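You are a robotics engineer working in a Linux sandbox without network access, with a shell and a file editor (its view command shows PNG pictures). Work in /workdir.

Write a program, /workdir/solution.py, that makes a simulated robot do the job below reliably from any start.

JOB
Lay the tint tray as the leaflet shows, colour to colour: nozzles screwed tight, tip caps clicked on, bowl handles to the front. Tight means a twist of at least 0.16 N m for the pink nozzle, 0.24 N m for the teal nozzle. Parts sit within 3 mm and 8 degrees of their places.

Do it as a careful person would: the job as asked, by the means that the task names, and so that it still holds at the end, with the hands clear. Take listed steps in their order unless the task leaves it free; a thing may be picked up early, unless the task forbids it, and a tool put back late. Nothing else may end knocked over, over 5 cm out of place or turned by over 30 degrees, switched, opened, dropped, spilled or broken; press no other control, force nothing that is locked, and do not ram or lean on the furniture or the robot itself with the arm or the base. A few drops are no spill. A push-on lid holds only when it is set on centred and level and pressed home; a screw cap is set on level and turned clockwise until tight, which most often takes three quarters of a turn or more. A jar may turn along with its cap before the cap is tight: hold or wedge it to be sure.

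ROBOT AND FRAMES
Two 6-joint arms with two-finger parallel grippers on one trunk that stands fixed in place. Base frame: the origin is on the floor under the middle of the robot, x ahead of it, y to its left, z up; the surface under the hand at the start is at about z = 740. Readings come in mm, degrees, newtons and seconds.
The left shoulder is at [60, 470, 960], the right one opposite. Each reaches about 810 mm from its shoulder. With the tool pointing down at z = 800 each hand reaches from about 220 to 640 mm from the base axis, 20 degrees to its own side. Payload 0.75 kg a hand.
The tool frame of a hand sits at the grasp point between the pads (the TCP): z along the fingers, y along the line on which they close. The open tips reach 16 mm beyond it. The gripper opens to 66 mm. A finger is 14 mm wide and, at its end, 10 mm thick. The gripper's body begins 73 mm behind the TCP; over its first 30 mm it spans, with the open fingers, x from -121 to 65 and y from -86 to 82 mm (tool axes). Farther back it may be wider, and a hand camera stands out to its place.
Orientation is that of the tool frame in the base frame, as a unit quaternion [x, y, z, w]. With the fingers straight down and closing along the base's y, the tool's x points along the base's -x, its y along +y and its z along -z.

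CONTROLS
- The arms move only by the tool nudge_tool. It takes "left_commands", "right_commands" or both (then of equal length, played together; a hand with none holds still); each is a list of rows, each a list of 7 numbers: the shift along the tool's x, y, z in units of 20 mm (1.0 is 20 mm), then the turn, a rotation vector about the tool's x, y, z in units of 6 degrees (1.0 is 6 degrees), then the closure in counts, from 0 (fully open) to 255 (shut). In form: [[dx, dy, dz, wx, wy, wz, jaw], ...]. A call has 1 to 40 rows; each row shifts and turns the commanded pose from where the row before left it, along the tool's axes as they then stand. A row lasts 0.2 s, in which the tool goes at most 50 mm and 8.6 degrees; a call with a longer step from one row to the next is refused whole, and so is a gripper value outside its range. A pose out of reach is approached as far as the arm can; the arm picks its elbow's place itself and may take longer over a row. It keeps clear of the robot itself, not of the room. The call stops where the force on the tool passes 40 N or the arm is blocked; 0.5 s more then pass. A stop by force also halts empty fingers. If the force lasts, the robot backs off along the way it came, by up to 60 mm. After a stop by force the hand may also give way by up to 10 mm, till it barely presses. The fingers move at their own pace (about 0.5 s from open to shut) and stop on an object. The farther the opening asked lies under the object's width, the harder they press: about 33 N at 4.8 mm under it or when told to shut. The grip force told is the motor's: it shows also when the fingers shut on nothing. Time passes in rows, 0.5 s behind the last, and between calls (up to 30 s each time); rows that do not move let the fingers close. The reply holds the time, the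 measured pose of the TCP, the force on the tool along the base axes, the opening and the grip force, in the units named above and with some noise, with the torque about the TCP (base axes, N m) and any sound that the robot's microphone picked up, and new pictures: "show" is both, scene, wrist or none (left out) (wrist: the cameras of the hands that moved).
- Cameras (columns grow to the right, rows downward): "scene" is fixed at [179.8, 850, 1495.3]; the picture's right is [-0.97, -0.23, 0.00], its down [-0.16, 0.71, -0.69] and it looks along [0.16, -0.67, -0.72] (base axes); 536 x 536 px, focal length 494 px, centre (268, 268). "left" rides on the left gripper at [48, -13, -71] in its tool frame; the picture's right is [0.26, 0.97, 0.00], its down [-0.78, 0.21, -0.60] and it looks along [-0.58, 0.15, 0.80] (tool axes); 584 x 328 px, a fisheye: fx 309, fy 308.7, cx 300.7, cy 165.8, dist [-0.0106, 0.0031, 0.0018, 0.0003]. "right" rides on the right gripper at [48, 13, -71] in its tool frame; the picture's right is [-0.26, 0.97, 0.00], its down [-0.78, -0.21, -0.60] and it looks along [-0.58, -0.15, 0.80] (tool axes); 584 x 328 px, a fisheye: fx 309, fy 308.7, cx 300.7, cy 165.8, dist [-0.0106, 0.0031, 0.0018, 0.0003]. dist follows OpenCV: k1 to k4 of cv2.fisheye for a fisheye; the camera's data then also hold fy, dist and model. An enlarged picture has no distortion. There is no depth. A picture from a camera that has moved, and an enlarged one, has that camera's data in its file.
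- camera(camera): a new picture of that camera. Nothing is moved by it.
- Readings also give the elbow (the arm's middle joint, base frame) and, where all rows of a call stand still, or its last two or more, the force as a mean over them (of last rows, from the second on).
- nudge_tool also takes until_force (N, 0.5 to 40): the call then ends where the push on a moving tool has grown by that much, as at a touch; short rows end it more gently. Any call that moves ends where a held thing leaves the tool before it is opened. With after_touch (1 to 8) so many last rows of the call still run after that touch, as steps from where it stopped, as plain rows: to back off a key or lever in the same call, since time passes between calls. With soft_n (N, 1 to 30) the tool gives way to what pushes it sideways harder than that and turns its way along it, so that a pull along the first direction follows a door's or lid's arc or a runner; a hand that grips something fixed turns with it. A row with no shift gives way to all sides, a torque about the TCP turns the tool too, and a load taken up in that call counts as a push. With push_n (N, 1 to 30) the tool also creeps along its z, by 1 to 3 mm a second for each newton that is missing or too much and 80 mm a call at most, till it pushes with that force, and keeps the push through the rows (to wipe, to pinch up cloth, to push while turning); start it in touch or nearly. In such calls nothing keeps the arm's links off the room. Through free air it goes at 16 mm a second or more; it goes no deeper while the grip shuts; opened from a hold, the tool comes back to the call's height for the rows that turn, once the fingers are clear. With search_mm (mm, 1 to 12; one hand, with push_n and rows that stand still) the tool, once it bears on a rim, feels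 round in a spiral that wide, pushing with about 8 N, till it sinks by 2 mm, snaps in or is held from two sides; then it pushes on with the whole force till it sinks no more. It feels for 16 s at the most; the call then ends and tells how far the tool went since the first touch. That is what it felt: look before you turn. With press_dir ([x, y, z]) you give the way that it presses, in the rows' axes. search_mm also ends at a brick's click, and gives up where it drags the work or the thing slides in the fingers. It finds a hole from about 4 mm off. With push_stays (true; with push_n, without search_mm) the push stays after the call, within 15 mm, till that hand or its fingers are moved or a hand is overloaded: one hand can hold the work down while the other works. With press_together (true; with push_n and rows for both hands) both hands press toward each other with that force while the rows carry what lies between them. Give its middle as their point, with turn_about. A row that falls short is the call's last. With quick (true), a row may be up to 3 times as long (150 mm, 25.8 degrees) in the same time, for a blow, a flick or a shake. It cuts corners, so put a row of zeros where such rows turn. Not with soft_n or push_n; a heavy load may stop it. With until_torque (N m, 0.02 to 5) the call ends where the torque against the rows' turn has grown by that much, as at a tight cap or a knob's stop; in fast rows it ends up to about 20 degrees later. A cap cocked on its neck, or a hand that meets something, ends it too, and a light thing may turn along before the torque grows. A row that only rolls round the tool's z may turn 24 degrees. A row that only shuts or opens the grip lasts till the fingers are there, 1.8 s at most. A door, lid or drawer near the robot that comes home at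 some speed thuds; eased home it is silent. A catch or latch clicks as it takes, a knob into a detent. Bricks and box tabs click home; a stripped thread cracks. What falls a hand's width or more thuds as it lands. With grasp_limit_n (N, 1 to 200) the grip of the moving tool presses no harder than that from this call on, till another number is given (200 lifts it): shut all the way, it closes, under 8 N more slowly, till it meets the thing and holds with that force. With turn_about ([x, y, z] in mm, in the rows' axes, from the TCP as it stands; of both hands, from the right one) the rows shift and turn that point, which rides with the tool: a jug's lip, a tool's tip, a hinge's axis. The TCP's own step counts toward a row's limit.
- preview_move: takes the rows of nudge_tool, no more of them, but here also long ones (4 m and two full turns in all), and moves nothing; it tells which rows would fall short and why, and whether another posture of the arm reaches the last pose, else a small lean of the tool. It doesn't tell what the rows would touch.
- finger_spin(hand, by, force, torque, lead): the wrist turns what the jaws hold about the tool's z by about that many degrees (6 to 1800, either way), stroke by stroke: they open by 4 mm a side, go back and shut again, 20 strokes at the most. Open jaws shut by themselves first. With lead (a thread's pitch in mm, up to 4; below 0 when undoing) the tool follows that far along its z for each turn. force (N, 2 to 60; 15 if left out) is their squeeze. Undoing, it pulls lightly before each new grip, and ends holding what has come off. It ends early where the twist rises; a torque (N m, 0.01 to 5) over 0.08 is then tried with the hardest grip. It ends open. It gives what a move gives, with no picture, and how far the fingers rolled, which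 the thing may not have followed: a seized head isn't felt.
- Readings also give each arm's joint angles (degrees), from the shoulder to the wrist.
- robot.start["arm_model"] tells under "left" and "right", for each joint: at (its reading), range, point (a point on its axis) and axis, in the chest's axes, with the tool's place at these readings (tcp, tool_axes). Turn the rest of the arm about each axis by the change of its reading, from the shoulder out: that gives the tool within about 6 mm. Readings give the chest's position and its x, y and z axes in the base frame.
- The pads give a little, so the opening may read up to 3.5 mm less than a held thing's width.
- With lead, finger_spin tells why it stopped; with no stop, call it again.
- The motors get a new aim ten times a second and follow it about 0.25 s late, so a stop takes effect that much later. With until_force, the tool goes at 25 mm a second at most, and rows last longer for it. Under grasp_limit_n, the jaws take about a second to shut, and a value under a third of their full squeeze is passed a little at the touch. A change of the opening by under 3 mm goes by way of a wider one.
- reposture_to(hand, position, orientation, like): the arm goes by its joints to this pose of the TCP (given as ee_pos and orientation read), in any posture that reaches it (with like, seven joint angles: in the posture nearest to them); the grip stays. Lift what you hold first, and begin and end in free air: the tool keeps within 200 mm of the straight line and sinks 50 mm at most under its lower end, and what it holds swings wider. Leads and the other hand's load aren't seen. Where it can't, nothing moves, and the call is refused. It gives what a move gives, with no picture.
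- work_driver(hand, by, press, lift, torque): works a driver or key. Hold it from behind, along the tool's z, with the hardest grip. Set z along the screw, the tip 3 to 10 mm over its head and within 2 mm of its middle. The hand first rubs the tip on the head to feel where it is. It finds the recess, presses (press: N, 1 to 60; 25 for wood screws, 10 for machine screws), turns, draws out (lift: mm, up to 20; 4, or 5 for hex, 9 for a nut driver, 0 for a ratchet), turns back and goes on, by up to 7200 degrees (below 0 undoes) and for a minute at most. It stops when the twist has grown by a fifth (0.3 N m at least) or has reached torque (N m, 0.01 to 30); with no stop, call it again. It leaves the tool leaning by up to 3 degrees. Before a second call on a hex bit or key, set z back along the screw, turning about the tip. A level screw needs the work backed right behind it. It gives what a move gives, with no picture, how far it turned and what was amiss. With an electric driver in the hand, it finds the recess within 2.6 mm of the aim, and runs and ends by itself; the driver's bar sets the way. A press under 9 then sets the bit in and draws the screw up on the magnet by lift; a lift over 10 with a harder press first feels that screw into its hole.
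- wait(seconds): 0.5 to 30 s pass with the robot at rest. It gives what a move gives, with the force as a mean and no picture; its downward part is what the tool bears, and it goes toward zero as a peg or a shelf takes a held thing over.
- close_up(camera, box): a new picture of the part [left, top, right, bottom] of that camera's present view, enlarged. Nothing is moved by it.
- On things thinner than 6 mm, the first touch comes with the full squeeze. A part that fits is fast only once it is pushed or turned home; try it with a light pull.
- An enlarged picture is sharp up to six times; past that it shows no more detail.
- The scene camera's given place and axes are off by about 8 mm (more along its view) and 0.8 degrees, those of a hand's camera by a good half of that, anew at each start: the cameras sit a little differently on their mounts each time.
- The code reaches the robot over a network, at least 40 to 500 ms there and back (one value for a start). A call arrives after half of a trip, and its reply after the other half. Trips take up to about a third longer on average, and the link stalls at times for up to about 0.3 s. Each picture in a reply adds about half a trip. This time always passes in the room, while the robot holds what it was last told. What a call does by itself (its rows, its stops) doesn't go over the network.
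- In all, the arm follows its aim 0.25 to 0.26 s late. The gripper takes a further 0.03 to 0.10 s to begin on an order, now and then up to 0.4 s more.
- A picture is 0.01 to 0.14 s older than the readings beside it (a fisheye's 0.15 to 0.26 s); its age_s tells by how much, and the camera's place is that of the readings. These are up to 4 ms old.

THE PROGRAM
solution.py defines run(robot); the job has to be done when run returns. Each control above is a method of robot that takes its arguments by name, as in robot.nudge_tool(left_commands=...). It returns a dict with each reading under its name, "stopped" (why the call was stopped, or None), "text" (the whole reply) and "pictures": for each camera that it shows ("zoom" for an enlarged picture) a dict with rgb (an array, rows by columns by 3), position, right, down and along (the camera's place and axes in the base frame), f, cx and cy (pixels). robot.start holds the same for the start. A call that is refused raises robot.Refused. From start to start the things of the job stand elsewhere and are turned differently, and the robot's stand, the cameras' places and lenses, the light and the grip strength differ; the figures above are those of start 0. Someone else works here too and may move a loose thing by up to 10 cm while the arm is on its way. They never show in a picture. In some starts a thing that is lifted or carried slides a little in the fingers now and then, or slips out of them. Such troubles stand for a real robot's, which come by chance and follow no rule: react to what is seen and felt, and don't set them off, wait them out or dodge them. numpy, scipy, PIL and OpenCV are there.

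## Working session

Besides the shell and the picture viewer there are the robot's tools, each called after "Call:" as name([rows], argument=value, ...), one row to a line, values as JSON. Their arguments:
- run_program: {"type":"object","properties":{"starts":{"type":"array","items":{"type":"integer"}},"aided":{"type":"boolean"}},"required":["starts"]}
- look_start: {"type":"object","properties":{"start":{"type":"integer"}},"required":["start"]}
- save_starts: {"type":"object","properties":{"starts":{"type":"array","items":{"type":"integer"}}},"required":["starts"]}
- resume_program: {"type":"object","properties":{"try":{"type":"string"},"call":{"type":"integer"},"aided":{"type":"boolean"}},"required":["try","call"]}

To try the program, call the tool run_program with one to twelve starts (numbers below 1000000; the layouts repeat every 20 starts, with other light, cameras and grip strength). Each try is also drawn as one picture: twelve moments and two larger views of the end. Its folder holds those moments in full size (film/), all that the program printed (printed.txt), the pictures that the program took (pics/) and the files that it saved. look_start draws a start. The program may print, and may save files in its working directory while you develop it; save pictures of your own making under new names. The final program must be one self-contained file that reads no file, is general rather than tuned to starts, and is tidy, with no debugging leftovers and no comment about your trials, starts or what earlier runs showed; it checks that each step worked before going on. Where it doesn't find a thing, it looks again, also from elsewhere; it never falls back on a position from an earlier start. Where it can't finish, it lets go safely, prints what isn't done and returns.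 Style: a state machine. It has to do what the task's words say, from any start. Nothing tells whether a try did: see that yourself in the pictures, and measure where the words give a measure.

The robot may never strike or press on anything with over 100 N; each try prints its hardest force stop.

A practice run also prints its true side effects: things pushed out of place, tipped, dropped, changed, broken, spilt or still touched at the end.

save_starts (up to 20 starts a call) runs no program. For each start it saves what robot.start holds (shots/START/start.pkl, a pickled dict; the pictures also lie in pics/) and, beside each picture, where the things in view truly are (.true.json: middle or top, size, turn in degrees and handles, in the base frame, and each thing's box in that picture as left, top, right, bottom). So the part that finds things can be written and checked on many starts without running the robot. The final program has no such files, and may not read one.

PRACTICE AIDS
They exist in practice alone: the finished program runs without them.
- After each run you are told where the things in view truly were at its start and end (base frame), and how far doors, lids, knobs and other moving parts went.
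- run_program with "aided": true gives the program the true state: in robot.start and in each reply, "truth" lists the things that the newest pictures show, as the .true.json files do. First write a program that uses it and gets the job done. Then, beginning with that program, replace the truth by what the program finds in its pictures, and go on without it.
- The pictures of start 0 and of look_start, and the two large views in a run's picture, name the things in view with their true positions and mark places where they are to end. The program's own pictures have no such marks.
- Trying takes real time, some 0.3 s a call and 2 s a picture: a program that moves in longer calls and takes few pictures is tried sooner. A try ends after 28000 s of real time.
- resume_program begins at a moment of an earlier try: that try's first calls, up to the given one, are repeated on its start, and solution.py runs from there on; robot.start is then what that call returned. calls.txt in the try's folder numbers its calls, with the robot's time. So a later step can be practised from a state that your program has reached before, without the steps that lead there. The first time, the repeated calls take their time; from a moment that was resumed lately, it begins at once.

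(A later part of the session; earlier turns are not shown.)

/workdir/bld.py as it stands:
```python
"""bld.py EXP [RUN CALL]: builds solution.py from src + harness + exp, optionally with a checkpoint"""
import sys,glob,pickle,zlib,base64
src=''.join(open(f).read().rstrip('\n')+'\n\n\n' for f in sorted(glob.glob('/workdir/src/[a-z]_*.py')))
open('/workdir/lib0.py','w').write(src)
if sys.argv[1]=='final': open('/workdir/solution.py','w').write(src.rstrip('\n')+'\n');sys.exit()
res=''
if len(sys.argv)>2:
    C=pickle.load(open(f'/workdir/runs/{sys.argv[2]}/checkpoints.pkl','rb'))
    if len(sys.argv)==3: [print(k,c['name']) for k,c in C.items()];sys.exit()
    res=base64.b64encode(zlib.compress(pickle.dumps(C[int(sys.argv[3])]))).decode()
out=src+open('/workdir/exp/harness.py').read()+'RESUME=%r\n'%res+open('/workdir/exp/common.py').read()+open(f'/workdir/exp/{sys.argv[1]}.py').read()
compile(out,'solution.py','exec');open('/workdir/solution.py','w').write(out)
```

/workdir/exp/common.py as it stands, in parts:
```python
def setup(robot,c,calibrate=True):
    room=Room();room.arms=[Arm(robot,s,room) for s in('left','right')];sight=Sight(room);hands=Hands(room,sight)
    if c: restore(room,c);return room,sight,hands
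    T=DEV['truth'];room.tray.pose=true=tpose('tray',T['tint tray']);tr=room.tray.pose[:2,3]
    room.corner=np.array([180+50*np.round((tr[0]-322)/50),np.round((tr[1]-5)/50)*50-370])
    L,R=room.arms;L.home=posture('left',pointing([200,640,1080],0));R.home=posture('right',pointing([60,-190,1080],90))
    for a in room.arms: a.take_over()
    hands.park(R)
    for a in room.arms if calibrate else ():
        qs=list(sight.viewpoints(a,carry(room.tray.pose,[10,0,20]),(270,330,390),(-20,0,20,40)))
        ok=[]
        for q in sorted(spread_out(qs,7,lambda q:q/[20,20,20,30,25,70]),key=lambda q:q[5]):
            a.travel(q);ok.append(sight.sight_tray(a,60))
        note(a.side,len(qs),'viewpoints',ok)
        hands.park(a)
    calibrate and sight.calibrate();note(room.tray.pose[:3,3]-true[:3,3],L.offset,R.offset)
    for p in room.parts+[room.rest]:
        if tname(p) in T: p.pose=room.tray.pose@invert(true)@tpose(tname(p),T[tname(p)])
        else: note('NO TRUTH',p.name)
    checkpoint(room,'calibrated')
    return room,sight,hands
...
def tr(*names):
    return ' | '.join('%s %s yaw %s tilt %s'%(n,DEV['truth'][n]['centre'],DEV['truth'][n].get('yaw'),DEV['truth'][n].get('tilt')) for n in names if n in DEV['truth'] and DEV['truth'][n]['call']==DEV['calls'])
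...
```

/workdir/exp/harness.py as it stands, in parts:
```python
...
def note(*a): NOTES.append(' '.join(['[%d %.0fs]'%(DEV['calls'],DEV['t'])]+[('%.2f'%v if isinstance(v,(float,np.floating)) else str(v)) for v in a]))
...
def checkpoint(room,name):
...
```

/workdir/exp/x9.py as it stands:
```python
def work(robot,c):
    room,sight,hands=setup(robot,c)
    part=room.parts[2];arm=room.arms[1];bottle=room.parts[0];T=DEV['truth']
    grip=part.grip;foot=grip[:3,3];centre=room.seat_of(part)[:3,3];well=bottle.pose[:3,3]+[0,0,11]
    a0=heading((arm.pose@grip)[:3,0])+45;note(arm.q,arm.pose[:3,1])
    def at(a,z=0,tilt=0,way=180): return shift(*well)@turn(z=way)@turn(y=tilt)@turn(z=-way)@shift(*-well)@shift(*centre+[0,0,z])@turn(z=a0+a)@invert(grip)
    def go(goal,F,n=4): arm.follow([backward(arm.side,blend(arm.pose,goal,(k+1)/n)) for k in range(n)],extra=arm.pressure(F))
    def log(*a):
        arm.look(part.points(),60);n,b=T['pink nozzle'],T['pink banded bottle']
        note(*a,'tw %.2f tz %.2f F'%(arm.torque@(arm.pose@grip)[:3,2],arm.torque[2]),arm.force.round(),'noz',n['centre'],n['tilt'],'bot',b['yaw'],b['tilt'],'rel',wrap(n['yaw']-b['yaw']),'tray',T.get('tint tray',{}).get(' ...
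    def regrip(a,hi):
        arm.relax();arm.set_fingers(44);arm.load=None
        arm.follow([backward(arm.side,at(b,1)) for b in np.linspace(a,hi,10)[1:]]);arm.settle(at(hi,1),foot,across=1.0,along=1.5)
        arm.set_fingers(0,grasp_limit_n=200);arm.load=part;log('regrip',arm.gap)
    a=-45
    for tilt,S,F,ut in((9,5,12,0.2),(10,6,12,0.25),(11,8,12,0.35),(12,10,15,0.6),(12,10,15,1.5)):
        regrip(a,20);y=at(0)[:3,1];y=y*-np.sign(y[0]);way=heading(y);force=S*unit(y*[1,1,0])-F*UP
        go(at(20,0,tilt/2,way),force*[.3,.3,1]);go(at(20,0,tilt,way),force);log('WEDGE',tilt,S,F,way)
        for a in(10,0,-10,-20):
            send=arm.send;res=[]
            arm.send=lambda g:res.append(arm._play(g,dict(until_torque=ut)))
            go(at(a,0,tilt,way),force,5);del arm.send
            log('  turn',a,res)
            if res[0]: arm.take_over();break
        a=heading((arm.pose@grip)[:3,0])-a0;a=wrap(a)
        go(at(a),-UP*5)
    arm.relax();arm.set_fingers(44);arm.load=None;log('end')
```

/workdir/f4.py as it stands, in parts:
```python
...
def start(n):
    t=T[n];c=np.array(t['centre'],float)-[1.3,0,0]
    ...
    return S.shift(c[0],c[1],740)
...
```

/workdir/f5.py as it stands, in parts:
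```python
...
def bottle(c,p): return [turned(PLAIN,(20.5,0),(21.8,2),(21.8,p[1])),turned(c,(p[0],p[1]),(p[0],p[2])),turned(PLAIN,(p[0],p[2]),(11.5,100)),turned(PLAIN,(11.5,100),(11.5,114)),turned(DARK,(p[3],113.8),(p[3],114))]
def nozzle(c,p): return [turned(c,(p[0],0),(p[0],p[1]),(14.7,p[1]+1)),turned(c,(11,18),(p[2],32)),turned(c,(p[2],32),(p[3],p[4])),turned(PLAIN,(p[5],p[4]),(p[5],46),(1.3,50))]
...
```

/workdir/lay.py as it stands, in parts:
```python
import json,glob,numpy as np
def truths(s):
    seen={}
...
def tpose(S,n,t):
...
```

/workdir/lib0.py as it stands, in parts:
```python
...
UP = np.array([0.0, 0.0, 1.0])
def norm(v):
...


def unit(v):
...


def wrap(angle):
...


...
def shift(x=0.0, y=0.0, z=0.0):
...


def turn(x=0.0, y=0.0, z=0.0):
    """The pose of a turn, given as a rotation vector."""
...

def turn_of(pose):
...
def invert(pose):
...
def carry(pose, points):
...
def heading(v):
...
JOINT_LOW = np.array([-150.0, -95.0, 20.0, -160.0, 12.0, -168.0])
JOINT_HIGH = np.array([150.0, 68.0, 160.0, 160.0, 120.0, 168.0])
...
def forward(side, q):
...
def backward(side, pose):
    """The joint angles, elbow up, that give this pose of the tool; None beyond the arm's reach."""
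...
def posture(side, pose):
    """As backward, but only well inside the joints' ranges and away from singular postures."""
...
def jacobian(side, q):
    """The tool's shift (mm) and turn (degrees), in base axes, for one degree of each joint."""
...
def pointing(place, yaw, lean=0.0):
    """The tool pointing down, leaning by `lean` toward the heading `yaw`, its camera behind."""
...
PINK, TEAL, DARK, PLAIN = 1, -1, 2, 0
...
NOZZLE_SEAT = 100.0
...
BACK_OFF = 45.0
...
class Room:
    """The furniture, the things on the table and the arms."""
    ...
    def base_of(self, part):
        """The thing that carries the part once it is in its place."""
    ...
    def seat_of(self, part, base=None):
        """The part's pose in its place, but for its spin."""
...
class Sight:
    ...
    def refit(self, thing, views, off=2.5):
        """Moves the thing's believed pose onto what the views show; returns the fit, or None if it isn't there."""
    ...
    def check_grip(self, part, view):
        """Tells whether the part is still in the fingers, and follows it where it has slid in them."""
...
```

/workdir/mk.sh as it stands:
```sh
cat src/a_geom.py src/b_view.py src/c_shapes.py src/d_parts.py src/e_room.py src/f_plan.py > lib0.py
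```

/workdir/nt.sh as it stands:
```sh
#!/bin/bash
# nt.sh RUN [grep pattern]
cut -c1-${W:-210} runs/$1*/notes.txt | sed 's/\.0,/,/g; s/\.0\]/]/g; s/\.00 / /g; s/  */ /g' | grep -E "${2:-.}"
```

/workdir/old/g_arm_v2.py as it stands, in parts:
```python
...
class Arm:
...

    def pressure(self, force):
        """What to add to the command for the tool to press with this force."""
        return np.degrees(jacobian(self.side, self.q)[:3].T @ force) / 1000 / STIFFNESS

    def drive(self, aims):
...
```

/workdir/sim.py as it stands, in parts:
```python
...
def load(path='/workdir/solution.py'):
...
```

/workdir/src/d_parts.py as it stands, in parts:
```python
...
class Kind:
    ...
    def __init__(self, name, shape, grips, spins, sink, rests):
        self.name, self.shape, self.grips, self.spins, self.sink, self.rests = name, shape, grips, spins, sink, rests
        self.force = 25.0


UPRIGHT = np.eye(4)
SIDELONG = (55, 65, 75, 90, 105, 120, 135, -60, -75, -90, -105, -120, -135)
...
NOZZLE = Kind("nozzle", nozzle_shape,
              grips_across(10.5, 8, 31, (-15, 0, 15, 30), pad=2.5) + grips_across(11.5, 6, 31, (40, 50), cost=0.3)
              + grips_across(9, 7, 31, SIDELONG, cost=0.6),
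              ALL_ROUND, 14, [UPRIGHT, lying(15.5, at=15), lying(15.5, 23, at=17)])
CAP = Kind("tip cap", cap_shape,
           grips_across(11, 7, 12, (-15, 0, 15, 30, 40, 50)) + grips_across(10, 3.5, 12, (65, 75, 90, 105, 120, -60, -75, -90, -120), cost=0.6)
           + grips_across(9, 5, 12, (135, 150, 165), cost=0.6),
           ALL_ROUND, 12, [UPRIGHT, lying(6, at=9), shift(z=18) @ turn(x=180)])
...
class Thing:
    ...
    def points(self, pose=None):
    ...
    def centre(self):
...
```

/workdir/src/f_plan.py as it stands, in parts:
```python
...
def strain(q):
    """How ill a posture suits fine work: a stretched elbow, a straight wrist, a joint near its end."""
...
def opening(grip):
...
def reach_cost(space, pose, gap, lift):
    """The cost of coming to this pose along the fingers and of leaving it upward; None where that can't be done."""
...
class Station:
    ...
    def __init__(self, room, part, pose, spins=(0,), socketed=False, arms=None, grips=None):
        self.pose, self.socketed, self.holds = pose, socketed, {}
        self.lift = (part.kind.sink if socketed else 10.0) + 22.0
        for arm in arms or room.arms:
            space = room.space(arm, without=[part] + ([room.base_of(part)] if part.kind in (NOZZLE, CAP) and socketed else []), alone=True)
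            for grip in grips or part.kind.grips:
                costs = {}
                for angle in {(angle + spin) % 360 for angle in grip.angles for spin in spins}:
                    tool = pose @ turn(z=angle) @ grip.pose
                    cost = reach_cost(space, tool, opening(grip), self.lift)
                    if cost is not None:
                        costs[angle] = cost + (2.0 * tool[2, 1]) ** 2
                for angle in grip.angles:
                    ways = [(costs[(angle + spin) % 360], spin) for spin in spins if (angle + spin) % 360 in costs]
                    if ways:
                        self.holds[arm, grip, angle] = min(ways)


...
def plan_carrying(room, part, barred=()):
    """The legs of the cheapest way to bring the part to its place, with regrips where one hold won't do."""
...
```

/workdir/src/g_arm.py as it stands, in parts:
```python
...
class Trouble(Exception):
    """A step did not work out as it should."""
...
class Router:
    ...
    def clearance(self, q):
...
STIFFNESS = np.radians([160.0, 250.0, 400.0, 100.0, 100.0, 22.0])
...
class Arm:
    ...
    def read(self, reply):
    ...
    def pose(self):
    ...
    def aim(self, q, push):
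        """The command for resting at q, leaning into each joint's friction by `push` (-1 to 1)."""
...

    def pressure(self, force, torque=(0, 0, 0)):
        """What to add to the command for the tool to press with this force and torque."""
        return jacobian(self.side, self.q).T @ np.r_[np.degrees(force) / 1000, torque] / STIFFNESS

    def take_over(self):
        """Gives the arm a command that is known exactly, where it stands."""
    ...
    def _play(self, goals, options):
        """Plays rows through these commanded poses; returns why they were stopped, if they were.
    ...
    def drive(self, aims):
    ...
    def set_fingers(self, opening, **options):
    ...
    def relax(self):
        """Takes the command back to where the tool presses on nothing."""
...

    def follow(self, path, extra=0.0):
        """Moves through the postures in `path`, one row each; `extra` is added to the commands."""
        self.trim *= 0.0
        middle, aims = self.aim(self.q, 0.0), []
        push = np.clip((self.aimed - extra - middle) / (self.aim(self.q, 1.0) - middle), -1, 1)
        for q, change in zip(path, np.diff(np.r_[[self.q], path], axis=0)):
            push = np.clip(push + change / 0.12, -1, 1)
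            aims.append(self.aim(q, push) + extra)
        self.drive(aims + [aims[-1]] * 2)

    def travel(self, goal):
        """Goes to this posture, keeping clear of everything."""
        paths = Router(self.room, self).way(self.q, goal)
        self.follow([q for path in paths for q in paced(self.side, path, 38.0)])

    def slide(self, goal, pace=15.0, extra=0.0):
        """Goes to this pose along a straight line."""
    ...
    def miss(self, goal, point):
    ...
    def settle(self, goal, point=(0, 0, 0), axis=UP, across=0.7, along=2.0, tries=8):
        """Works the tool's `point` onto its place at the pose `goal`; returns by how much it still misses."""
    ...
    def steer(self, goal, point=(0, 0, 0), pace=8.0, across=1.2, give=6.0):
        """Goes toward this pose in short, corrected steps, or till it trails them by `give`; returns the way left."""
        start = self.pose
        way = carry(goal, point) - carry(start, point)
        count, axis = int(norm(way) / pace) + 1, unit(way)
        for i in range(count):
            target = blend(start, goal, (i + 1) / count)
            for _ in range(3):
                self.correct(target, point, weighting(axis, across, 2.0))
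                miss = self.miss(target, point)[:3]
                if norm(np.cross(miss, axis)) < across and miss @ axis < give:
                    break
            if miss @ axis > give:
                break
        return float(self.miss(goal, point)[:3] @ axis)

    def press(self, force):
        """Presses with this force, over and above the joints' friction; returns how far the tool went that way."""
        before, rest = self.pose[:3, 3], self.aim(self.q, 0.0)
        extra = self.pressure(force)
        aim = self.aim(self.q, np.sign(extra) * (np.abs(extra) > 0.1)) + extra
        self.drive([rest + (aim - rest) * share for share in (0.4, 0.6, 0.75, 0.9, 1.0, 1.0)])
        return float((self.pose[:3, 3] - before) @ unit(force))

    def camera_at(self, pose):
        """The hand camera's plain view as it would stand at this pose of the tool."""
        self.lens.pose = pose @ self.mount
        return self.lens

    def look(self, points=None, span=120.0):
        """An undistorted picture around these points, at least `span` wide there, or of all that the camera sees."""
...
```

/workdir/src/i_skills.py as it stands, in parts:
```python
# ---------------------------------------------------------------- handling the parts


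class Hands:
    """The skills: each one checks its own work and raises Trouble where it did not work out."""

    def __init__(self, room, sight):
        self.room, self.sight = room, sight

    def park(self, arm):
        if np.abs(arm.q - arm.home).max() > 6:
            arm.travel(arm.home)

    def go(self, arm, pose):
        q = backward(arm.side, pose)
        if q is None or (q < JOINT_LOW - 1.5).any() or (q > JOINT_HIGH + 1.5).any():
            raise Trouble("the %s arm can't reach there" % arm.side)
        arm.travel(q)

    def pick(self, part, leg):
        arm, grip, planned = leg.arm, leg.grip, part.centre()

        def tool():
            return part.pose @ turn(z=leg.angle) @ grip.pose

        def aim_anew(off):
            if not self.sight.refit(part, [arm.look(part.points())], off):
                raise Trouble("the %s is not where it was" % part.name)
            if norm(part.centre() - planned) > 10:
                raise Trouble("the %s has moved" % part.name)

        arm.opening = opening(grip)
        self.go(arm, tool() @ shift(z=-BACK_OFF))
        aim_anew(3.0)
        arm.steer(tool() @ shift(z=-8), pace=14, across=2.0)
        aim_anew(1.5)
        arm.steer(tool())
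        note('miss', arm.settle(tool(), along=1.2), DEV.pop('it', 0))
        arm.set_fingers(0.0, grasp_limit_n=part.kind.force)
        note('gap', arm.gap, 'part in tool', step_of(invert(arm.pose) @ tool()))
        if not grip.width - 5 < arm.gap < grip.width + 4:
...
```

```bash
cd /workdir; python - <<'E'
import re
g=open('src/g_arm.py').read()
a=g.index("    def press(self, force):");b=g.index("    def camera_at")
g=g[:a]+'''    def push(self, force, seconds=2.0):
        """Lets the robot feel its way along this force till it presses with it; returns its report."""
        way = self.command[:3, :3].T @ unit(force)
        self._play([self.command] * int(seconds * 5), {"push_n": norm(force), "press_dir": way.tolist()})
        report = self.words
        note('pushed', self.force, self.pose[:3, 3])
        self.take_over()
        note('taken', self.force, self.pose[:3, 3])
        return report

    def twist(self, path, extra, torque):
        """As follow, but only till the torque against it has grown by so much; tells whether it has."""
        stopped = self._play([forward(self.side, aim) for aim in self.aims_along(path, extra)], {"until_torque": torque})
        if stopped:
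            self.take_over()
        return bool(stopped) and "torque" in stopped

'''+g[b:]
a=g.index("    def follow(self, path");b=g.index("    def travel")
g=g[:a]+'''    def aims_along(self, path, extra):
        self.trim *= 0.0
        middle, aims = self.aim(self.q, 0.0), []
        push = np.clip((self.aimed - extra - middle) / (self.aim(self.q, 1.0) - middle), -1, 1)
        for q, change in zip(path, np.diff(np.r_[[self.q], path], axis=0)):
            push = np.clip(push + change / 0.12, -1, 1)
            aims.append(self.aim(q, push) + extra)
        return aims + [aims[-1]] * 2

    def follow(self, path, extra=0.0):
        """Moves through the postures in `path`, one row each; `extra` is added to the commands."""
        self.drive(self.aims_along(path, extra))

'''+g[b:]
g=g.replace('''    def pressure(self, force, torque=(0, 0, 0)):
        """What to add to the command for the tool to press with this force and torque."""
        return jacobian(self.side, self.q).T @ np.r_[np.degrees(force) / 1000, torque] / STIFFNESS
''','''    def pressure(self, force):
        """What to add to the command for the tool to press with this force."""
        return jacobian(self.side, self.q)[:3].T @ np.degrees(force) / 1000 / STIFFNESS
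''')
g=g.replace('''                if norm(np.cross(miss, axis)) < across and miss @ axis < give:
                    break
            if miss @ axis > give:
                break
''','''                bearing = miss @ axis > 1.5 and axis[2] < -0.9 and self.force[2] > 16.0
                if bearing or norm(np.cross(miss, axis)) < across and miss @ axis < give:
                    break
            if bearing or miss @ axis > give:
                break
''')
open('src/g_arm.py','w').write(g)

f=open('src/f_plan.py').read()
f+='''

SCREWING_GAP = 46.0
WEDGE_TILT = 9.5
WEDGE_TURN = 40


def screwing_pose(nozzle, grip, angle, tilt=0.0, way=0.0):
    """The tool's pose on the nozzle, turned clockwise by `angle`, the bottle tilted in its well toward `way`."""
    well = shift(*nozzle.pose[:3, 3]) @ shift(z=11 - NOZZLE_SEAT) @ turn(z=way)
    return well @ turn(y=tilt) @ turn(z=-way - angle) @ shift(z=NOZZLE_SEAT - 11) @ grip.pose


def plan_screwing(room, nozzle):
    """The arm, its grip, the angles of its longest easy stroke, and the angle and way at which it can wedge the bottle."""
    strokes = []
    for arm in room.arms:
        space = room.space(arm, without=[nozzle, room.base_of(nozzle)], alone=True)
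        for grip in NOZZLE.grips:
            postures = [posture(arm.side, screwing_pose(nozzle, grip, angle)) for angle in range(0, 360, 10)]
            postures = [q if q is not None and space.clearance(q, SCREWING_GAP) > 3 else None for q in postures] * 2
            for first in range(36):
                worst = 0.0
                for count, q in enumerate(postures[first:first + 27]):
                    if q is None or count and np.abs(q - postures[first + count - 1]).max() > 22:
                        break
                    worst = max(worst, strain(q))
                    if count >= 3:
                        strokes.append((12 / count + 2 * worst + grip.cost, arm, grip, space, range(10 * first, 10 * (first + count) + 1, 10)))
    for _, arm, grip, space, angles in sorted(strokes, key=lambda stroke: stroke[0])[:150]:
        wedges = []
        for angle in angles[:max(1, len(angles) - WEDGE_TURN // 10)]:
            closing = heading(screwing_pose(nozzle, grip, angle + 15)[:3, 1])
            for way in (closing, closing + 180):
                postures = [posture(arm.side, screwing_pose(nozzle, grip, angle + more, tilt, way))
                            for more in (0, WEDGE_TURN) for tilt in (WEDGE_TILT, WEDGE_TILT + 3)]
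                if all(q is not None and space.clearance(q, grip.width) > 3 for q in postures):
                    wedges.append((max(map(strain, postures)) + 0.3 * np.cos(np.radians(way)), angle, way))
        if wedges and reach_cost(space, screwing_pose(nozzle, grip, angles[0]), SCREWING_GAP, 10.0) is not None:
            return arm, grip, angles, min(wedges)[1:]
    return None
'''
open('src/f_plan.py','w').write(f)

open('src/i_skills.py','w').write('''# ---------------------------------------------------------------- handling the parts

HOPS = ((0, 0), (1, 0), (-1, 0), (0, 1), (0, -1), (2, 0), (1, 1), (1, -1), (-1, 1), (-1, -1))
THREAD = 720.0
PITCH = 3.0
TIGHT = {PINK: 0.16, TEAL: 0.24}


class Hands:
    """The skills: each one checks its own work and raises Trouble where it did not work out."""

    def __init__(self, room, sight):
        self.room, self.sight = room, sight

    def park(self, arm):
        if np.abs(arm.q - arm.home).max() > 6:
            arm.travel(arm.home)

    def go(self, arm, pose):
        q = backward(arm.side, pose)
        if q is None or (q < JOINT_LOW - 1.5).any() or (q > JOINT_HIGH + 1.5).any():
            raise Trouble("the %s arm can't reach there" % arm.side)
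        for other in self.room.arms:
            if other is not arm:
                self.park(other)
        arm.travel(q)

    def reach_for(self, arm, part, tool, gap):
        """Brings the open fingers round the part, to the pose that `tool` gives for where the part is seen."""
        planned = part.centre()

        def aim_anew(off):
            if not self.sight.refit(part, [arm.look(part.points())], off):
                raise Trouble("the %s is not where it was" % part.name)
            if norm(part.centre() - planned) > 10:
                raise Trouble("the %s has moved" % part.name)

        arm.opening = gap
        self.go(arm, tool() @ shift(z=-BACK_OFF))
        aim_anew(3.0)
        arm.steer(tool() @ shift(z=-8), pace=14, across=2.0)
        aim_anew(1.5)
        arm.steer(tool())
        note('miss', arm.settle(tool(), along=1.2), DEV.pop('it', 0))

    def close_on(self, arm, part, grip, force):
        arm.set_fingers(0.0, grasp_limit_n=force)
        note('gap', arm.gap)
        if not max(grip.width - 5, 0.6) < arm.gap < grip.width + 4:
            raise Trouble("the fingers did not close on the %s" % part.name)

    def withdraw(self, arm, gap):
        arm.relax()
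        arm.set_fingers(gap)
        if arm.load:
            arm.load.grip = arm.load = None
        arm.steer(arm.pose @ shift(z=-BACK_OFF), pace=16, across=2.5)

    def pick(self, part, leg):
        arm, grip = leg.arm, leg.grip

        def tool():
            return part.pose @ turn(z=leg.angle) @ grip.pose

        self.reach_for(arm, part, tool, opening(grip))
        self.close_on(arm, part, grip, part.kind.force)
        part.grip = invert(arm.pose) @ part.pose
        part.grip[1, 3] -= (invert(arm.pose) @ tool())[1, 3]
        arm.load, part.seated = part, False
        arm.steer(shift(z=leg.start.lift) @ arm.pose, pace=16, across=2.0)
        if not self.sight.check_grip(part, arm.look(part.points())):
            raise Trouble("the %s is not in the hand" % part.name)

    def place(self, part, leg):
        """Carries the held part to the leg's end, sets it down there and lets go."""
        arm, kind, tray = leg.arm, part.kind, self.room.tray
        base = self.room.base_of(part) if leg.end.socketed else tray
        place = invert(leg.end.base) @ leg.end.pose @ turn(z=leg.spin)
        sink, aside = kind.sink if leg.end.socketed else 0.0, np.zeros(3)

        def tool(height):
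            return shift(*aside) @ base.pose @ shift(z=height) @ place @ invert(part.grip)

        def hover(height, off):
            view = arm.look(np.r_[part.points(), part.points(base.pose @ place)], 220.0)
            if not self.sight.check_grip(part, view):
                raise Trouble("the %s is not in the hand" % part.name)
            self.sight.refit(tray, [view], off)
            if base is not tray:
                self.sight.refit(base, [view], 0.5)
            arm.steer(tool(height), part.grip[:3, 3], pace=12)
            note('miss', arm.settle(tool(height), part.grip[:3, 3], across=off / 2), DEV.pop('it', 0))

        self.go(arm, tool(leg.end.lift))
        hover(sink + 10.0, 2.5)
        ray = unit((part.pose[:3, 3] - (arm.pose @ arm.mount)[:3, 3]) * [1, 1, 0])
        for ahead, left in HOPS:
            aside = ray * (kind.bias + ahead * kind.play) + np.cross(UP, ray) * left * kind.play
            hover(sink + 4.0, 1.0)
            height = self.lower(arm, tool, sink)
            note('HOP', ahead, left, 'height', height)
            if height < max(sink - 5.0, 4.0):
                break
            arm.relax()
            arm.slide(tool(sink + 7.0))
        else:
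            raise Trouble("the %s does not go into its place" % part.name)
        if kind is CAP and sink:
            note('press', "click" in arm.push(-UP * 20.0, 3.0), -arm.miss(tool(0.0), part.grip[:3, 3])[2])
        self.withdraw(arm, opening(leg.grip))
        part.pose, part.seated = base.pose @ shift(z=height * (kind is NOZZLE)) @ place, leg.end.socketed
        view = arm.look(part.points(), 220.0)
        self.sight.refit(tray, [view], 1.5)
        if not self.sight.refit(part, [view], 1.0):
            raise Trouble("the %s did not stay where it was put" % part.name)

    def lower(self, arm, tool, sink):
        """Lets the held part down till it bears on something; returns how high over its place that is."""
        foot = arm.load.grip[:3, 3]
        if sink and arm.steer(tool(sink - 5.0), foot, pace=3.0, across=0.9, give=3.5) < 3.0 and sink > 16:
            arm.steer(tool(3.0), foot, pace=6.0, across=2.5, give=4.5)
        arm.push(-UP * 3.0)
        return -arm.miss(tool(0.0), foot)[2]

    def screw(self, nozzle):
        """Screws the nozzle down stroke by stroke, then tight, with the bottle tilted so that it wedges in its well."""
        plan = plan_screwing(self.room, nozzle)
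        if plan is None:
            raise Trouble("no hand can turn the %s" % nozzle.name)
        arm, grip, angles, (wedge_angle, way) = plan
        note('SCREW', arm.side, NOZZLE.grips.index(grip), angles, wedge_angle, way)
        seat = self.room.seat_of(nozzle)[2, 3]

        def path(*stops):
            poses = [screwing_pose(nozzle, grip, *stop) for stop in stops]
            return [backward(arm.side, pose) for pose in poses]

        def regrip(start, end):
            arm.relax()
            arm.set_fingers(SCREWING_GAP)
            arm.follow(path(*[(angle,) for angle in np.linspace(start, end, int(abs(end - start) / 8) + 2)]))
            arm.settle(screwing_pose(nozzle, grip, end), across=1.0, along=1.5)
            self.close_on(arm, nozzle, grip, 200.0)

        self.reach_for(arm, nozzle, lambda: screwing_pose(nozzle, grip, angles[0]), SCREWING_GAP)
        self.close_on(arm, nozzle, grip, 200.0)
        span = angles[-1] - angles[0]
        count = int(1.05 * THREAD / span) + 1
        for stroke in range(count):
            nozzle.pose[2, 3] = max(seat, nozzle.pose[2, 3] - PITCH * span / 360)
            arm.follow(path(*[(angle,) for angle in np.linspace(angles[0], angles[-1], span // 7 + 1)]), arm.pressure(-UP * 8.0))
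            dev_log(arm, nozzle, 'stroke')
            regrip(angles[-1], angles[0] if stroke < count - 1 else wedge_angle)
        firm = 0
        for _ in range(8):
            extra = arm.pressure(carry(turn(z=way), [5.0, 0.0, -12.0]))
            arm.follow(path(*[(wedge_angle, tilt, way) for tilt in np.linspace(1, WEDGE_TILT, 8)]), extra)
            dev_log(arm, nozzle, 'wedged')
            before = arm.pose
            stops = [(wedge_angle + more, WEDGE_TILT, way) for more in range(2, WEDGE_TURN + 1, 2)]
            stopped = arm.twist(path(*stops), extra, TIGHT[nozzle.colour] + 0.08)
            went = norm(turn_of(arm.pose @ invert(before)))
            dev_log(arm, nozzle, 'twisted', stopped, went)
            arm.follow(path(*[(wedge_angle + went, tilt, way) for tilt in np.linspace(WEDGE_TILT, 0, 6)]), arm.pressure(-UP * 5.0))
            firm = firm + 1 if stopped else 0
            if firm >= 2:
                break
            regrip(wedge_angle + went, wedge_angle)
        self.withdraw(arm, SCREWING_GAP)
        view = arm.look(nozzle.points(), 220.0)
        self.sight.refit(self.room.tray, [view], 2.5)
        self.sight.refit(self.room.base_of(nozzle), [view], 1.0)
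        self.sight.refit(nozzle, [view], 1.0)
        note('screwed', firm, nozzle.pose[2, 3] - self.room.seat_of(nozzle)[2, 3])
''')
f=open('src/f_plan.py').read()
f=f.replace("        self.pose, self.socketed, self.holds = pose, socketed, {}\n","        self.pose, self.socketed, self.holds = pose, socketed, {}\n        self.base = (room.base_of(part) if socketed else room.tray).pose\n")
open('src/f_plan.py','w').write(f)
d=open('src/d_parts.py').read()
d=d.replace("        self.force = 25.0\n","        self.force = 25.0\n        self.play = {'bottle': 2.5, 'nozzle': 1.0, 'tip cap': 1.5, 'tube': 1.8, 'brush': 3.0, 'bowl': 2.5}[name]\n        self.bias = 1.3 if name == 'nozzle' else 0.0\n")
open('src/d_parts.py','w').write(d)
open('exp/common.py','a').write('''def dev_log(arm,part,*a):
    T=DEV['truth']
    if not T: return
    arm.look(part.points(),60);n,b=T[part.name],T[part.name[:5]+'banded bottle']
    note(*a,'tz %.2f F'%arm.torque[2],arm.force.round(),'noz',n['centre'],n['tilt'],'bot',b['yaw'],b['tilt'],'rel',wrap(n['yaw']-b['yaw']),'tray',T.get('tint tray',{}).get('centre'))
''')
open('exp/y1.py','w').write('''def work(robot,c):
    room,sight,hands=setup(robot,c)
    for part in room.parts:
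        if part.seated and (part.kind is not NOZZLE or getattr(part,'tight',0)): continue
        try:
            if not part.seated:
                way=plan_carrying(room,part)
                if not way or not way[-1].end.socketed: note('NOWAY',part.name);continue
                note('PLAN',part.name,[(l.arm.side,part.kind.grips.index(l.grip),l.angle,round(float(l.cost),1)) for l in way])
                for leg in way:
                    hands.pick(part,leg);hands.place(part,leg)
                checkpoint(room,part.name+' placed')
            if part.kind is NOZZLE: hands.screw(part);part.tight=1;checkpoint(room,part.name+' tight')
        except Trouble as e:
            note('TROUBLE',e);print(e);return
    for a in room.arms: hands.park(a)
''')
E
python bld.py y1; python - <<'E'
import sys; sys.path.insert(0,'/workdir')
import time,numpy as np,lib0 as S
from lay import *
class A:
    def __init__(s,side,h): s.side=side;s.home=s.q=h
for st in range(20):
    T=truths(st);room=S.Room();room.tray.pose=tpose(S,'tray',T['tint tray']);tr=room.tray.pose[:2,3]
    room.corner=np.array([180+50*np.round((tr[0]-322)/50),np.round((tr[1]-5)/50)*50-370])
    room.arms=[A('left',S.posture('left',S.pointing([200,640,1080],0))),A('right',S.posture('right',S.pointing([60,-190,1080],90)))]
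    o=[];t=time.time()
    for p in room.parts[:4]:
        p.pose=room.seat_of(p);p.seated=True
        if p.kind is S.NOZZLE:
            r=S.plan_screwing(room,p);o.append(r and (r[0].side,S.NOZZLE.grips.index(r[1]),r[2][0],r[2][-1],r[3][0],round(r[3][1])))
    print(st,tr,room.corner,o,'%.0fs'%(time.time()-t))
E
```

```text
0 [331. 198.] [ 180. -170.] [('left', 1, 250, 510, 280, 155), ('left', 1, 250, 510, 270, 165)] 2s
1 [411. 117.] [ 280. -270.] [('left', 1, 250, 510, 270, 165), ('left', 1, 250, 510, 270, 165)] 2s
2 [353.  56.] [ 230. -320.] [('left', 1, 260, 520, 270, 165), ('left', 1, 260, 520, 440, 175)] 2s
3 [378.  47.] [ 230. -320.] [('left', 1, 260, 520, 270, 165), ('left', 2, 350, 470, 430, 185)] 2s
4 [325. 210.] [ 180. -170.] [('left', 1, 250, 510, 280, 155), ('left', 1, 250, 510, 270, 165)] 2s
5 [375.  60.] [ 230. -320.] [('left', 1, 260, 520, 270, 165), ('left', 2, 330, 490, 430, 185)] 2s
6 [364.  52.] [ 230. -320.] [('left', 1, 260, 520, 270, 165), ('left', 1, 260, 520, 440, 175)] 2s
7 [472.  57.] [ 330. -320.] [('left', 2, 340, 450, 410, 205), ('right', 4, 280, 350, 290, 145)] 1s
8 [303. 209.] [ 180. -170.] [('left', 1, 250, 510, 280, 155), ('left', 1, 260, 520, 270, 165)] 2s
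9 [334. 194.] [ 180. -170.] [('left', 1, 250, 510, 280, 155), ('left', 1, 250, 510, 270, 165)] 2s
10 [330. 193.] [ 180. -170.] [('left', 1, 250, 510, 280, 155), ('left', 1, 260, 520, 270, 165)] 2s
11 [377. 160.] [ 230. -220.] [('left', 1, 250, 510, 270, 165), ('left', 1, 250, 510, 270, 165)] 2s
12 [399. 110.] [ 280. -270.] [('left', 1, 250, 510, 270, 165), ('left', 1, 260, 520, 270, 165)] 2s
13 [410.  57.] [ 280. -320.] [('left', 1, 250, 510, 270, 165), ('left', 2, 0, 100, 60, 195)] 2s
14 [420.  47.] [ 280. -320.] [('left', 1, 250, 510, 270, 165), ('right', 3, 270, 350, 270, 165)] 1s
15 [331. 149.] [ 180. -220.] [('left', 1, 250, 510, 270, 165), ('left', 1, 260, 520, 270, 165)] 2s
16 [356.  47.] [ 230. -320.] [('left', 1, 260, 520, 270, 165), ('left', 2, 340, 490, 440, 175)] 2s
17 [374. 156.] [ 230. -220.] [('left', 1, 250, 510, 270, 165), ('left', 1, 260, 520, 270, 165)] 2s
18 [375. 145.] [ 230. -220.] [('left', 1, 250, 510, 270, 165), ('left', 1, 260, 520, 270, 165)] 2s
19 [313. 207.] [ 180. -170.] [('left', 1, 250, 510, 280, 155), ('left', 1, 250, 510, 270, 165)] 2s
```

```bash
cd /workdir; df -h . | tail -1; du -sh runs; timeout 500 python sim.py 2 2>&1 | tail -3; tail -5 /tmp/notes.txt | cut -c1-200
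```

```text
/dev/vda        252G  2.0G   80G   3% /
561M	runs
the pink nozzle does not go into its place
[218 191s] pushed [-0.3 -0.6  0.2] [413.59  91.59 875.47]
[219 191s] taken [-0.3 -0.6  0.2] [413.59  91.59 875.47]
[219 191s] HOP -1 -1 height 9.02
[221 192s] TROUBLE the pink nozzle does not go into its place
[221 192s] END cpu 26
```

Call:
run_program(starts=[0,2,19,7], aided=true)

```text
start 0: the program ran to its end; ended at 273 s after 166 calls; force stops 2, the hardest at 40 N; side effects: none; picture: runs/027_start0/film.png
truly, at the start (base frame, mm): tint tray middle [331.0, 198.0, 766.0], turned -86.0 degrees; pink colour bowl middle [473.0, 460.0, 766.0], turned -20.0 degrees; pink banded bottle middle [527.0, -76.0, 797.0], turned 173.0 degrees; pink tint tube middle [223.0, -71.0, 750.0], turned -3.0 degrees; pink colour brush middle [483.0, 210.0, 753.0], turned 180.0 degrees; teal colour bowl middle [285.0, 491.0, 766.0], turned 21.0 degrees; teal banded bottle middle [557.0, 1.0, 797.0], turned 98.0 degrees; teal tint tube middle [313.0, -88.0, 750.0], turned 3.0 degrees; teal colour brush middle [536.0, 179.0, 753.0], turned 180.0 degrees; pink nozzle middle [458.0, -11.0, 765.0], turned -88.0 degrees; pink tip cap middle [405.0, -39.0, 749.0], turned -85.0 degrees; teal nozzle middle [456.0, -110.0, 765.0], turned -66.0 degrees; teal tip cap middle [390.0, -134.0, 749.0], turned -130.0 degrees; brush rest middle [509.0, 194.0, 745.0], turned -91.0 degrees; tint tray leaflet middle [687.0, 320.0, 873.0], turned -89.0 degrees
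truly, at the end (base frame, mm): tint tray middle [331.0, 198.0, 766.0], turned -86.0 degrees; pink colour bowl middle [473.0, 460.0, 766.0], turned -20.0 degrees; pink banded bottle middle [391.0, 238.0, 804.0], turned -79.0 degrees; pink tint tube middle [223.0, -71.0, 750.0], turned -3.0 degrees; pink colour brush middle [483.0, 210.0, 753.0], turned 180.0 degrees; teal colour bowl middle [285.0, 491.0, 766.0], turned 21.0 degrees; teal banded bottle middle [395.0, 165.0, 804.0], turned -123.0 degrees; teal tint tube middle [313.0, -88.0, 750.0], turned 3.0 degrees; teal colour brush middle [536.0, 179.0, 753.0], turned 180.0 degrees; pink nozzle middle [391.0, 238.0, 878.0], turned 80.0 degrees; pink tip cap middle [405.0, -39.0, 749.0], turned -85.0 degrees; teal nozzle middle [456.0, -110.0, 765.0], turned -66.0 degrees; teal tip cap middle [390.0, -134.0, 749.0], turned -130.0 degrees; brush rest middle [509.0, 194.0, 745.0], turned -91.0 degrees; tint tray leaflet middle [687.0, 320.0, 873.0], turned -89.0 degrees
truly, parts that move: pink mailer right inner wall turns from 90 (shut) to 0 (open) degrees: -0 at the start, -0 to -0 on the way, -0 at the end; pink mailer right wall top turns from 90 (shut) to 0 (open) degrees: -0 at the start, -0 to -0 on the way, -0 at the end
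the pink nozzle did not stay where it was put

start 2: the program ran to its end; ended at 229 s after 123 calls; force stops 0; side effects: none; picture: runs/027_start2/film.png
truly, at the start (base frame, mm): tint tray middle [353.0, 56.0, 766.0], turned -88.0 degrees; pink colour bowl middle [538.0, 395.0, 766.0], turned -15.0 degrees; pink banded bottle middle [594.0, -240.0, 797.0], turned 135.0 degrees; pink tint tube middle [287.0, -200.0, 750.0], turned 15.0 degrees; pink colour brush middle [543.0, 132.0, 753.0], turned 170.0 degrees; teal colour bowl middle [350.0, 356.0, 766.0], turned 30.0 degrees; teal banded bottle middle [543.0, -64.0, 797.0], turned 90.0 degrees; teal tint tube middle [373.0, -198.0, 750.0], turned 3.0 degrees; teal colour brush middle [590.0, 93.0, 753.0], turned 170.0 degrees; pink nozzle middle [569.0, -128.0, 765.0], turned -122.0 degrees; pink tip cap middle [464.0, -188.0, 749.0], turned 100.0 degrees; teal nozzle middle [503.0, -142.0, 765.0], turned 171.0 degrees; teal tip cap middle [528.0, -192.0, 749.0], turned -59.0 degrees; brush rest middle [567.0, 112.0, 745.0], turned -100.0 degrees
truly, at the end (base frame, mm): tint tray middle [353.0, 56.0, 766.0], turned -88.0 degrees; pink colour bowl middle [538.0, 395.0, 766.0], turned -15.0 degrees; pink banded bottle middle [414.0, 94.0, 804.0], turned -99.0 degrees; pink tint tube middle [287.0, -200.0, 750.0], turned 15.0 degrees; pink colour brush middle [543.0, 132.0, 753.0], turned 170.0 degrees; teal colour bowl middle [350.0, 356.0, 766.0], turned 30.0 degrees; teal banded bottle middle [416.0, 22.0, 804.0], turned 107.0 degrees; teal tint tube middle [373.0, -198.0, 750.0], turned 3.0 degrees; teal colour brush middle [590.0, 93.0, 753.0], turned 170.0 degrees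; pink nozzle middle [644.0, -156.0, 765.0], turned -121.0 degrees; pink tip cap middle [464.0, -188.0, 749.0], turned 100.0 degrees; teal nozzle middle [503.0, -142.0, 765.0], turned 171.0 degrees; teal tip cap middle [528.0, -192.0, 749.0], turned -59.0 degrees; brush rest middle [567.0, 112.0, 745.0], turned -100.0 degrees; pink mailer right front ear middle [305.0, 712.0, 741.0], turned to -0.0 degrees (shut 90.0, open 0.0); tint tray leaflet middle [778.0, 179.0, 873.0], turned -96.0 degrees
truly, parts that move: pink mailer right inner wall turns from 90 (shut) to 0 (open) degrees: -0 at the start, -0 to -0 on the way, -0 at the end; pink mailer right front ear turns from 90 (shut) to 0 (open) degrees: -0 at the start, -0 to -0 on the way, -0 at the end; pink mailer right wall top turns from 90 (shut) to 0 (open) degrees: -0 at the start, -0 to -0 on the way, -0 at the end
the pink nozzle is not where it was

start 19: the program ran to its end; ended at 95 s after 44 calls; force stops 0; side effects: lay bottle pink is still touched; picture: runs/027_start19/film.png
truly, at the start (base frame, mm): tint tray middle [313.0, 207.0, 766.0], turned -85.0 degrees; pink colour bowl middle [479.0, 517.0, 766.0], turned -118.0 degrees; pink banded bottle middle [510.0, 65.0, 797.0], turned -6.0 degrees; pink tint tube middle [239.0, -49.0, 750.0], turned -14.0 degrees; pink colour brush middle [489.0, 287.0, 753.0], turned 177.0 degrees; teal colour bowl middle [291.0, 508.0, 766.0], turned 15.0 degrees; teal banded bottle middle [598.0, 68.0, 797.0], turned 116.0 degrees; teal tint tube middle [324.0, -80.0, 750.0], turned 3.0 degrees; teal colour brush middle [542.0, 254.0, 753.0], turned 177.0 degrees; pink nozzle middle [442.0, -10.0, 765.0], turned -77.0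 degrees; pink tip cap middle [483.0, -5.0, 749.0], turned 8.0 degrees; teal nozzle middle [529.0, -49.0, 765.0], turned -75.0 degrees; teal tip cap middle [413.0, -87.0, 749.0], turned 118.0 degrees; brush rest middle [516.0, 270.0, 745.0], turned -93.0 degrees; tint tray leaflet middle [687.0, 376.0, 873.0], turned -88.0 degrees
truly, at the end (base frame, mm): tint tray middle [313.0, 207.0, 766.0], turned -85.0 degrees; pink colour bowl middle [479.0, 517.0, 766.0], turned -118.0 degrees; pink banded bottle middle [510.0, 64.0, 828.0], turned -6.0 degrees; pink tint tube middle [239.0, -49.0, 750.0], turned -14.0 degrees; pink colour brush middle [489.0, 287.0, 753.0], turned 177.0 degrees; teal colour bowl middle [291.0, 508.0, 766.0], turned 15.0 degrees; teal banded bottle middle [598.0, 68.0, 797.0], turned 116.0 degrees; teal tint tube middle [324.0, -80.0, 750.0], turned 3.0 degrees; teal colour brush middle [542.0, 254.0, 753.0], turned 177.0 degrees; pink nozzle middle [442.0, -10.0, 765.0], turned -77.0 degrees; pink tip cap middle [483.0, -5.0, 749.0], turned 8.0 degrees; teal nozzle middle [529.0, -49.0, 765.0], turned -75.0 degrees; teal tip cap middle [413.0, -87.0, 749.0], turned 118.0 degrees; brush rest middle [516.0, 270.0, 745.0], turned -93.0 degrees; tint tray leaflet middle [687.0, 376.0, 873.0], turned -88.0 degrees; shampoo bottle flip lid middle [400.0, -329.0, 700.0], turned to -0.0 degrees (shut 0.0, open 150.0)
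truly, parts that move: pink mailer right inner wall turns from 90 (shut) to 0 (open) degrees: -0 at the start, -0 to -0 on the way, -0 at the end; pink mailer right wall top turns from 90 (shut) to 0 (open) degrees: -0 at the start, -0 to -0 on the way, -0 at the end; shampoo bottle flip lid turns from 0 (shut) to 150 (open) degrees: -0 at the start, -0 to -0 on the way, -0 at the end
the pink bottle is not in the hand

start 7: the program ran to its end; ended at 349 s after 205 calls; force stops 0; side effects: lay nozzle pink is still touched; picture: runs/027_start7/film.png
truly, at the start (base frame, mm): tint tray middle [472.0, 57.0, 766.0], turned -87.0 degrees; pink colour bowl middle [640.0, 413.0, 766.0], turned 13.0 degrees; pink banded bottle middle [666.0, -72.0, 797.0], turned -38.0 degrees; pink tint tube middle [399.0, -211.0, 750.0], turned 9.0 degrees; pink colour brush middle [639.0, 143.0, 753.0], turned -175.0 degrees; teal colour bowl middle [464.0, 338.0, 766.0], turned 23.0 degrees; teal banded bottle middle [655.0, -227.0, 797.0], turned 70.0 degrees; teal tint tube middle [471.0, -201.0, 750.0], turned 0.0 degrees; teal colour brush middle [695.0, 117.0, 753.0], turned -175.0 degrees; pink nozzle middle [630.0, -143.0, 765.0], turned -122.0 degrees; pink tip cap middle [517.0, -164.0, 749.0], turned -4.0 degrees; teal nozzle middle [557.0, -170.0, 765.0], turned -87.0 degrees; teal tip cap middle [574.0, -217.0, 749.0], turned 122.0 degrees; brush rest middle [667.0, 130.0, 745.0], turned -86.0 degrees
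truly, at the end (base frame, mm): tint tray middle [473.0, 57.0, 766.0], turned -88.0 degrees; pink colour bowl middle [640.0, 413.0, 766.0], turned 13.0 degrees; pink banded bottle middle [533.0, 96.0, 804.0], turned -34.0 degrees; pink tint tube middle [399.0, -211.0, 750.0], turned 9.0 degrees; pink colour brush middle [639.0, 143.0, 753.0], turned -175.0 degrees; teal colour bowl middle [464.0, 338.0, 766.0], turned 23.0 degrees; teal banded bottle middle [536.0, 24.0, 804.0], turned 119.0 degrees; teal tint tube middle [471.0, -201.0, 750.0], turned 0.0 degrees; teal colour brush middle [695.0, 117.0, 753.0], turned -175.0 degrees; pink nozzle middle [533.0, 92.0, 908.0], turned 47.0 degrees; pink tip cap middle [517.0, -164.0, 749.0], turned -4.0 degrees; teal nozzle middle [557.0, -170.0, 765.0], turned -87.0 degrees; teal tip cap middle [574.0, -217.0, 749.0], turned 122.0 degrees; brush rest middle [667.0, 130.0, 745.0], turned -86.0 degrees; tint tray leaflet middle [846.0, 183.0, 873.0], turned -93.0 degrees
truly, parts that move: pink mailer right front ear turns from 90 (shut) to 0 (open) degrees: -0 at the start, -0 to -0 on the way, -0 at the end; pink mailer front wall turns from 90 (shut) to 0 (open) degrees: 0 at the start, 0 to 0 on the way, 0 at the end; pink mailer right inner wall turns from 90 (shut) to 0 (open) degrees: -0 at the start, -0 to -0 on the way, -0 at the end
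the pink nozzle is not in the hand
```

```bash
cd /workdir; for s in 0 19 7; do echo == $s; ./nt.sh 027_start$s | grep -v "tray OK" | tail -$((s==19?7:13)); done; ./nt.sh 027_start0 "text|push|taken|HOP" | cut -c1-150
```

```text
== 0
[143 240s] fit pink nozzle OK n [50] sup 0.93 moved [ 0.36 0.76 -0.05] 0.2deg doubt 0.3 err [-8.1 3.33 -0.61] tilt true 0 mine 0.7
[146 250s] fit pink nozzle OK n [22] sup 1 moved [ 0.06 -0.07 0.02] 0.1deg doubt 0.4 err [-7.66 1.87 -1.38] tilt true 0 mine 0.5
[146 250s] fit pink bottle FAILED n [0] sup 0 moved [0. 0. 0.] 0.0deg doubt 0.8 err [-8.36 2.57 0.04] tilt true 0 mine 0.3
[151 256s] miss [0.22 0.3 0.49] 10
[152 256s] fit pink nozzle OK n [22] sup 0.96 moved [ 0.02 -0.01 0.02] 0.0deg doubt 0.4 err [-7.56 2.13 -1.57] tilt true 1 mine 0.7
[152 256s] fit pink bottle FAILED n [0] sup 0 moved [ 0. 0. -0.] 0.0deg doubt 0.8 err [-8.64 2.32 -0.07] tilt true 0 mine 0.5
[153 258s] miss [ 0.36 0.01 -1.23] 1
[158 265s] pushed [-1. -0.3 7.6] [387.4 236.53 870.36]
[159 266s] taken [-8.6 5.2 -1.4] [387.21 236.42 870.67]
[159 266s] HOP 0 0 height 5.62
[166 273s] fit pink nozzle FAILED n [18] sup 1 moved [1.64 0.82 0.08] 0.2deg doubt 0.7 err [-9.45 0.97 0.52] tilt true 0 mine 0.6
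[166 273s] TROUBLE the pink nozzle did not stay where it was put
[166 273s] END cpu 24
== 19
[33 84s] fit pink bottle OK n [37] sup 0.62 moved [-1.2 -1.8 -0.27] 0.1deg doubt 1.4 err [ 2.46 2.34 -0.27] tilt true 0 mine 0.1
[37 88s] fit pink bottle OK n [36] sup 0.56 moved [ 0.2 -0.1 -0.23] 0.0deg doubt 1.3 err [ 2.66 2.24 -0.5 ] tilt true 0 mine 0.1
[39 90s] miss [ 0.06 -0.21 0.62] 5
[40 92s] gap 42.60
[44 95s] fit pink bottle FAILED n [29] sup 0.44 moved [ 0.1 0.15 -0.12] 1.0deg doubt 0.9 err [ 1.84 2.56 -0.42] tilt true 1 mine 0.5
[44 95s] TROUBLE the pink bottle is not in the hand
[44 95s] END cpu 14
== 7
[168 281s] miss [1.65 1.76 2.05] 9
[169 284s] pushed [ -7. -11.4 7.9] [422.28 50.68 766.53]
[170 284s] taken [-2.4 -5.2 -0.7] [422.32 50.84 766.83]
[170 284s] HOP 0 0 height 0.53
[177 292s] fit pink nozzle OK n [37] sup 1 moved [-0.18 1.91 0.36] 0.1deg doubt 0.9 err [-0.2 -6.33 0.95] tilt true 0 mine 0.3
[180 307s] fit pink nozzle OK n [62] sup 0.87 moved [ 0.53 0.42 -0.93] 0.3deg doubt 0.4 err [ 0.33 -5.92 0.02] tilt true 0 mine 0.4
[184 311s] fit pink nozzle OK n [49] sup 0.88 moved [ 0.02 0.01 -0.28] 0.1deg doubt 0.4 err [ 0.35 -5.91 -0.26] tilt true 0 mine 0.5
[196 326s] miss [-5.34 -0.88 -3.61] 19
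[197 328s] gap 29.90
[202 332s] fit pink nozzle OK n [48] sup 0.92 moved [ 0.47 -0.59 0.1 ] 0.2deg doubt 0.3 err [-0.61 -5.67 -0.56] tilt true 0 mine 0.6
[205 349s] fit pink nozzle FAILED n [19] sup 0.83 moved [ 0.03 -0.1 0.01] 0.1deg doubt 0.4 err [-0.19 -5.88 0.06] tilt true 1 mine 0.4
[205 349s] TROUBLE the pink nozzle is not in the hand
[205 349s] END cpu 26
[66 129s] pushed [-4.7 5.4 9.5] [382.91 237.17 824.42]
[67 130s] taken [-5. 7. 0.2] [382.91 237.28 824.71]
[67 130s] HOP 0 0 height 0.05
[93 166s] text: stopped in row 11 (left hand): the force on the tool passed its limit at 40 N (the readings are from after the stop); the commanded po
[95 168s] text: stopped in row 3 (left hand): the force on the tool passed its limit at 40 N (the readings are from after the stop); the commanded pos
[114 195s] pushed [-2.9 2.5 7.7] [387.34 168.26 823.92]
[115 196s] taken [ 3. -3.9 1.3] [387.31 168.27 824.21]
[115 196s] HOP 0 0 height -0.69
[158 265s] pushed [-1. -0.3 7.6] [387.4 236.53 870.36]
[159 266s] taken [-8.6 5.2 -1.4] [387.21 236.42 870.67]
[159 266s] HOP 0 0 height 5.62
```

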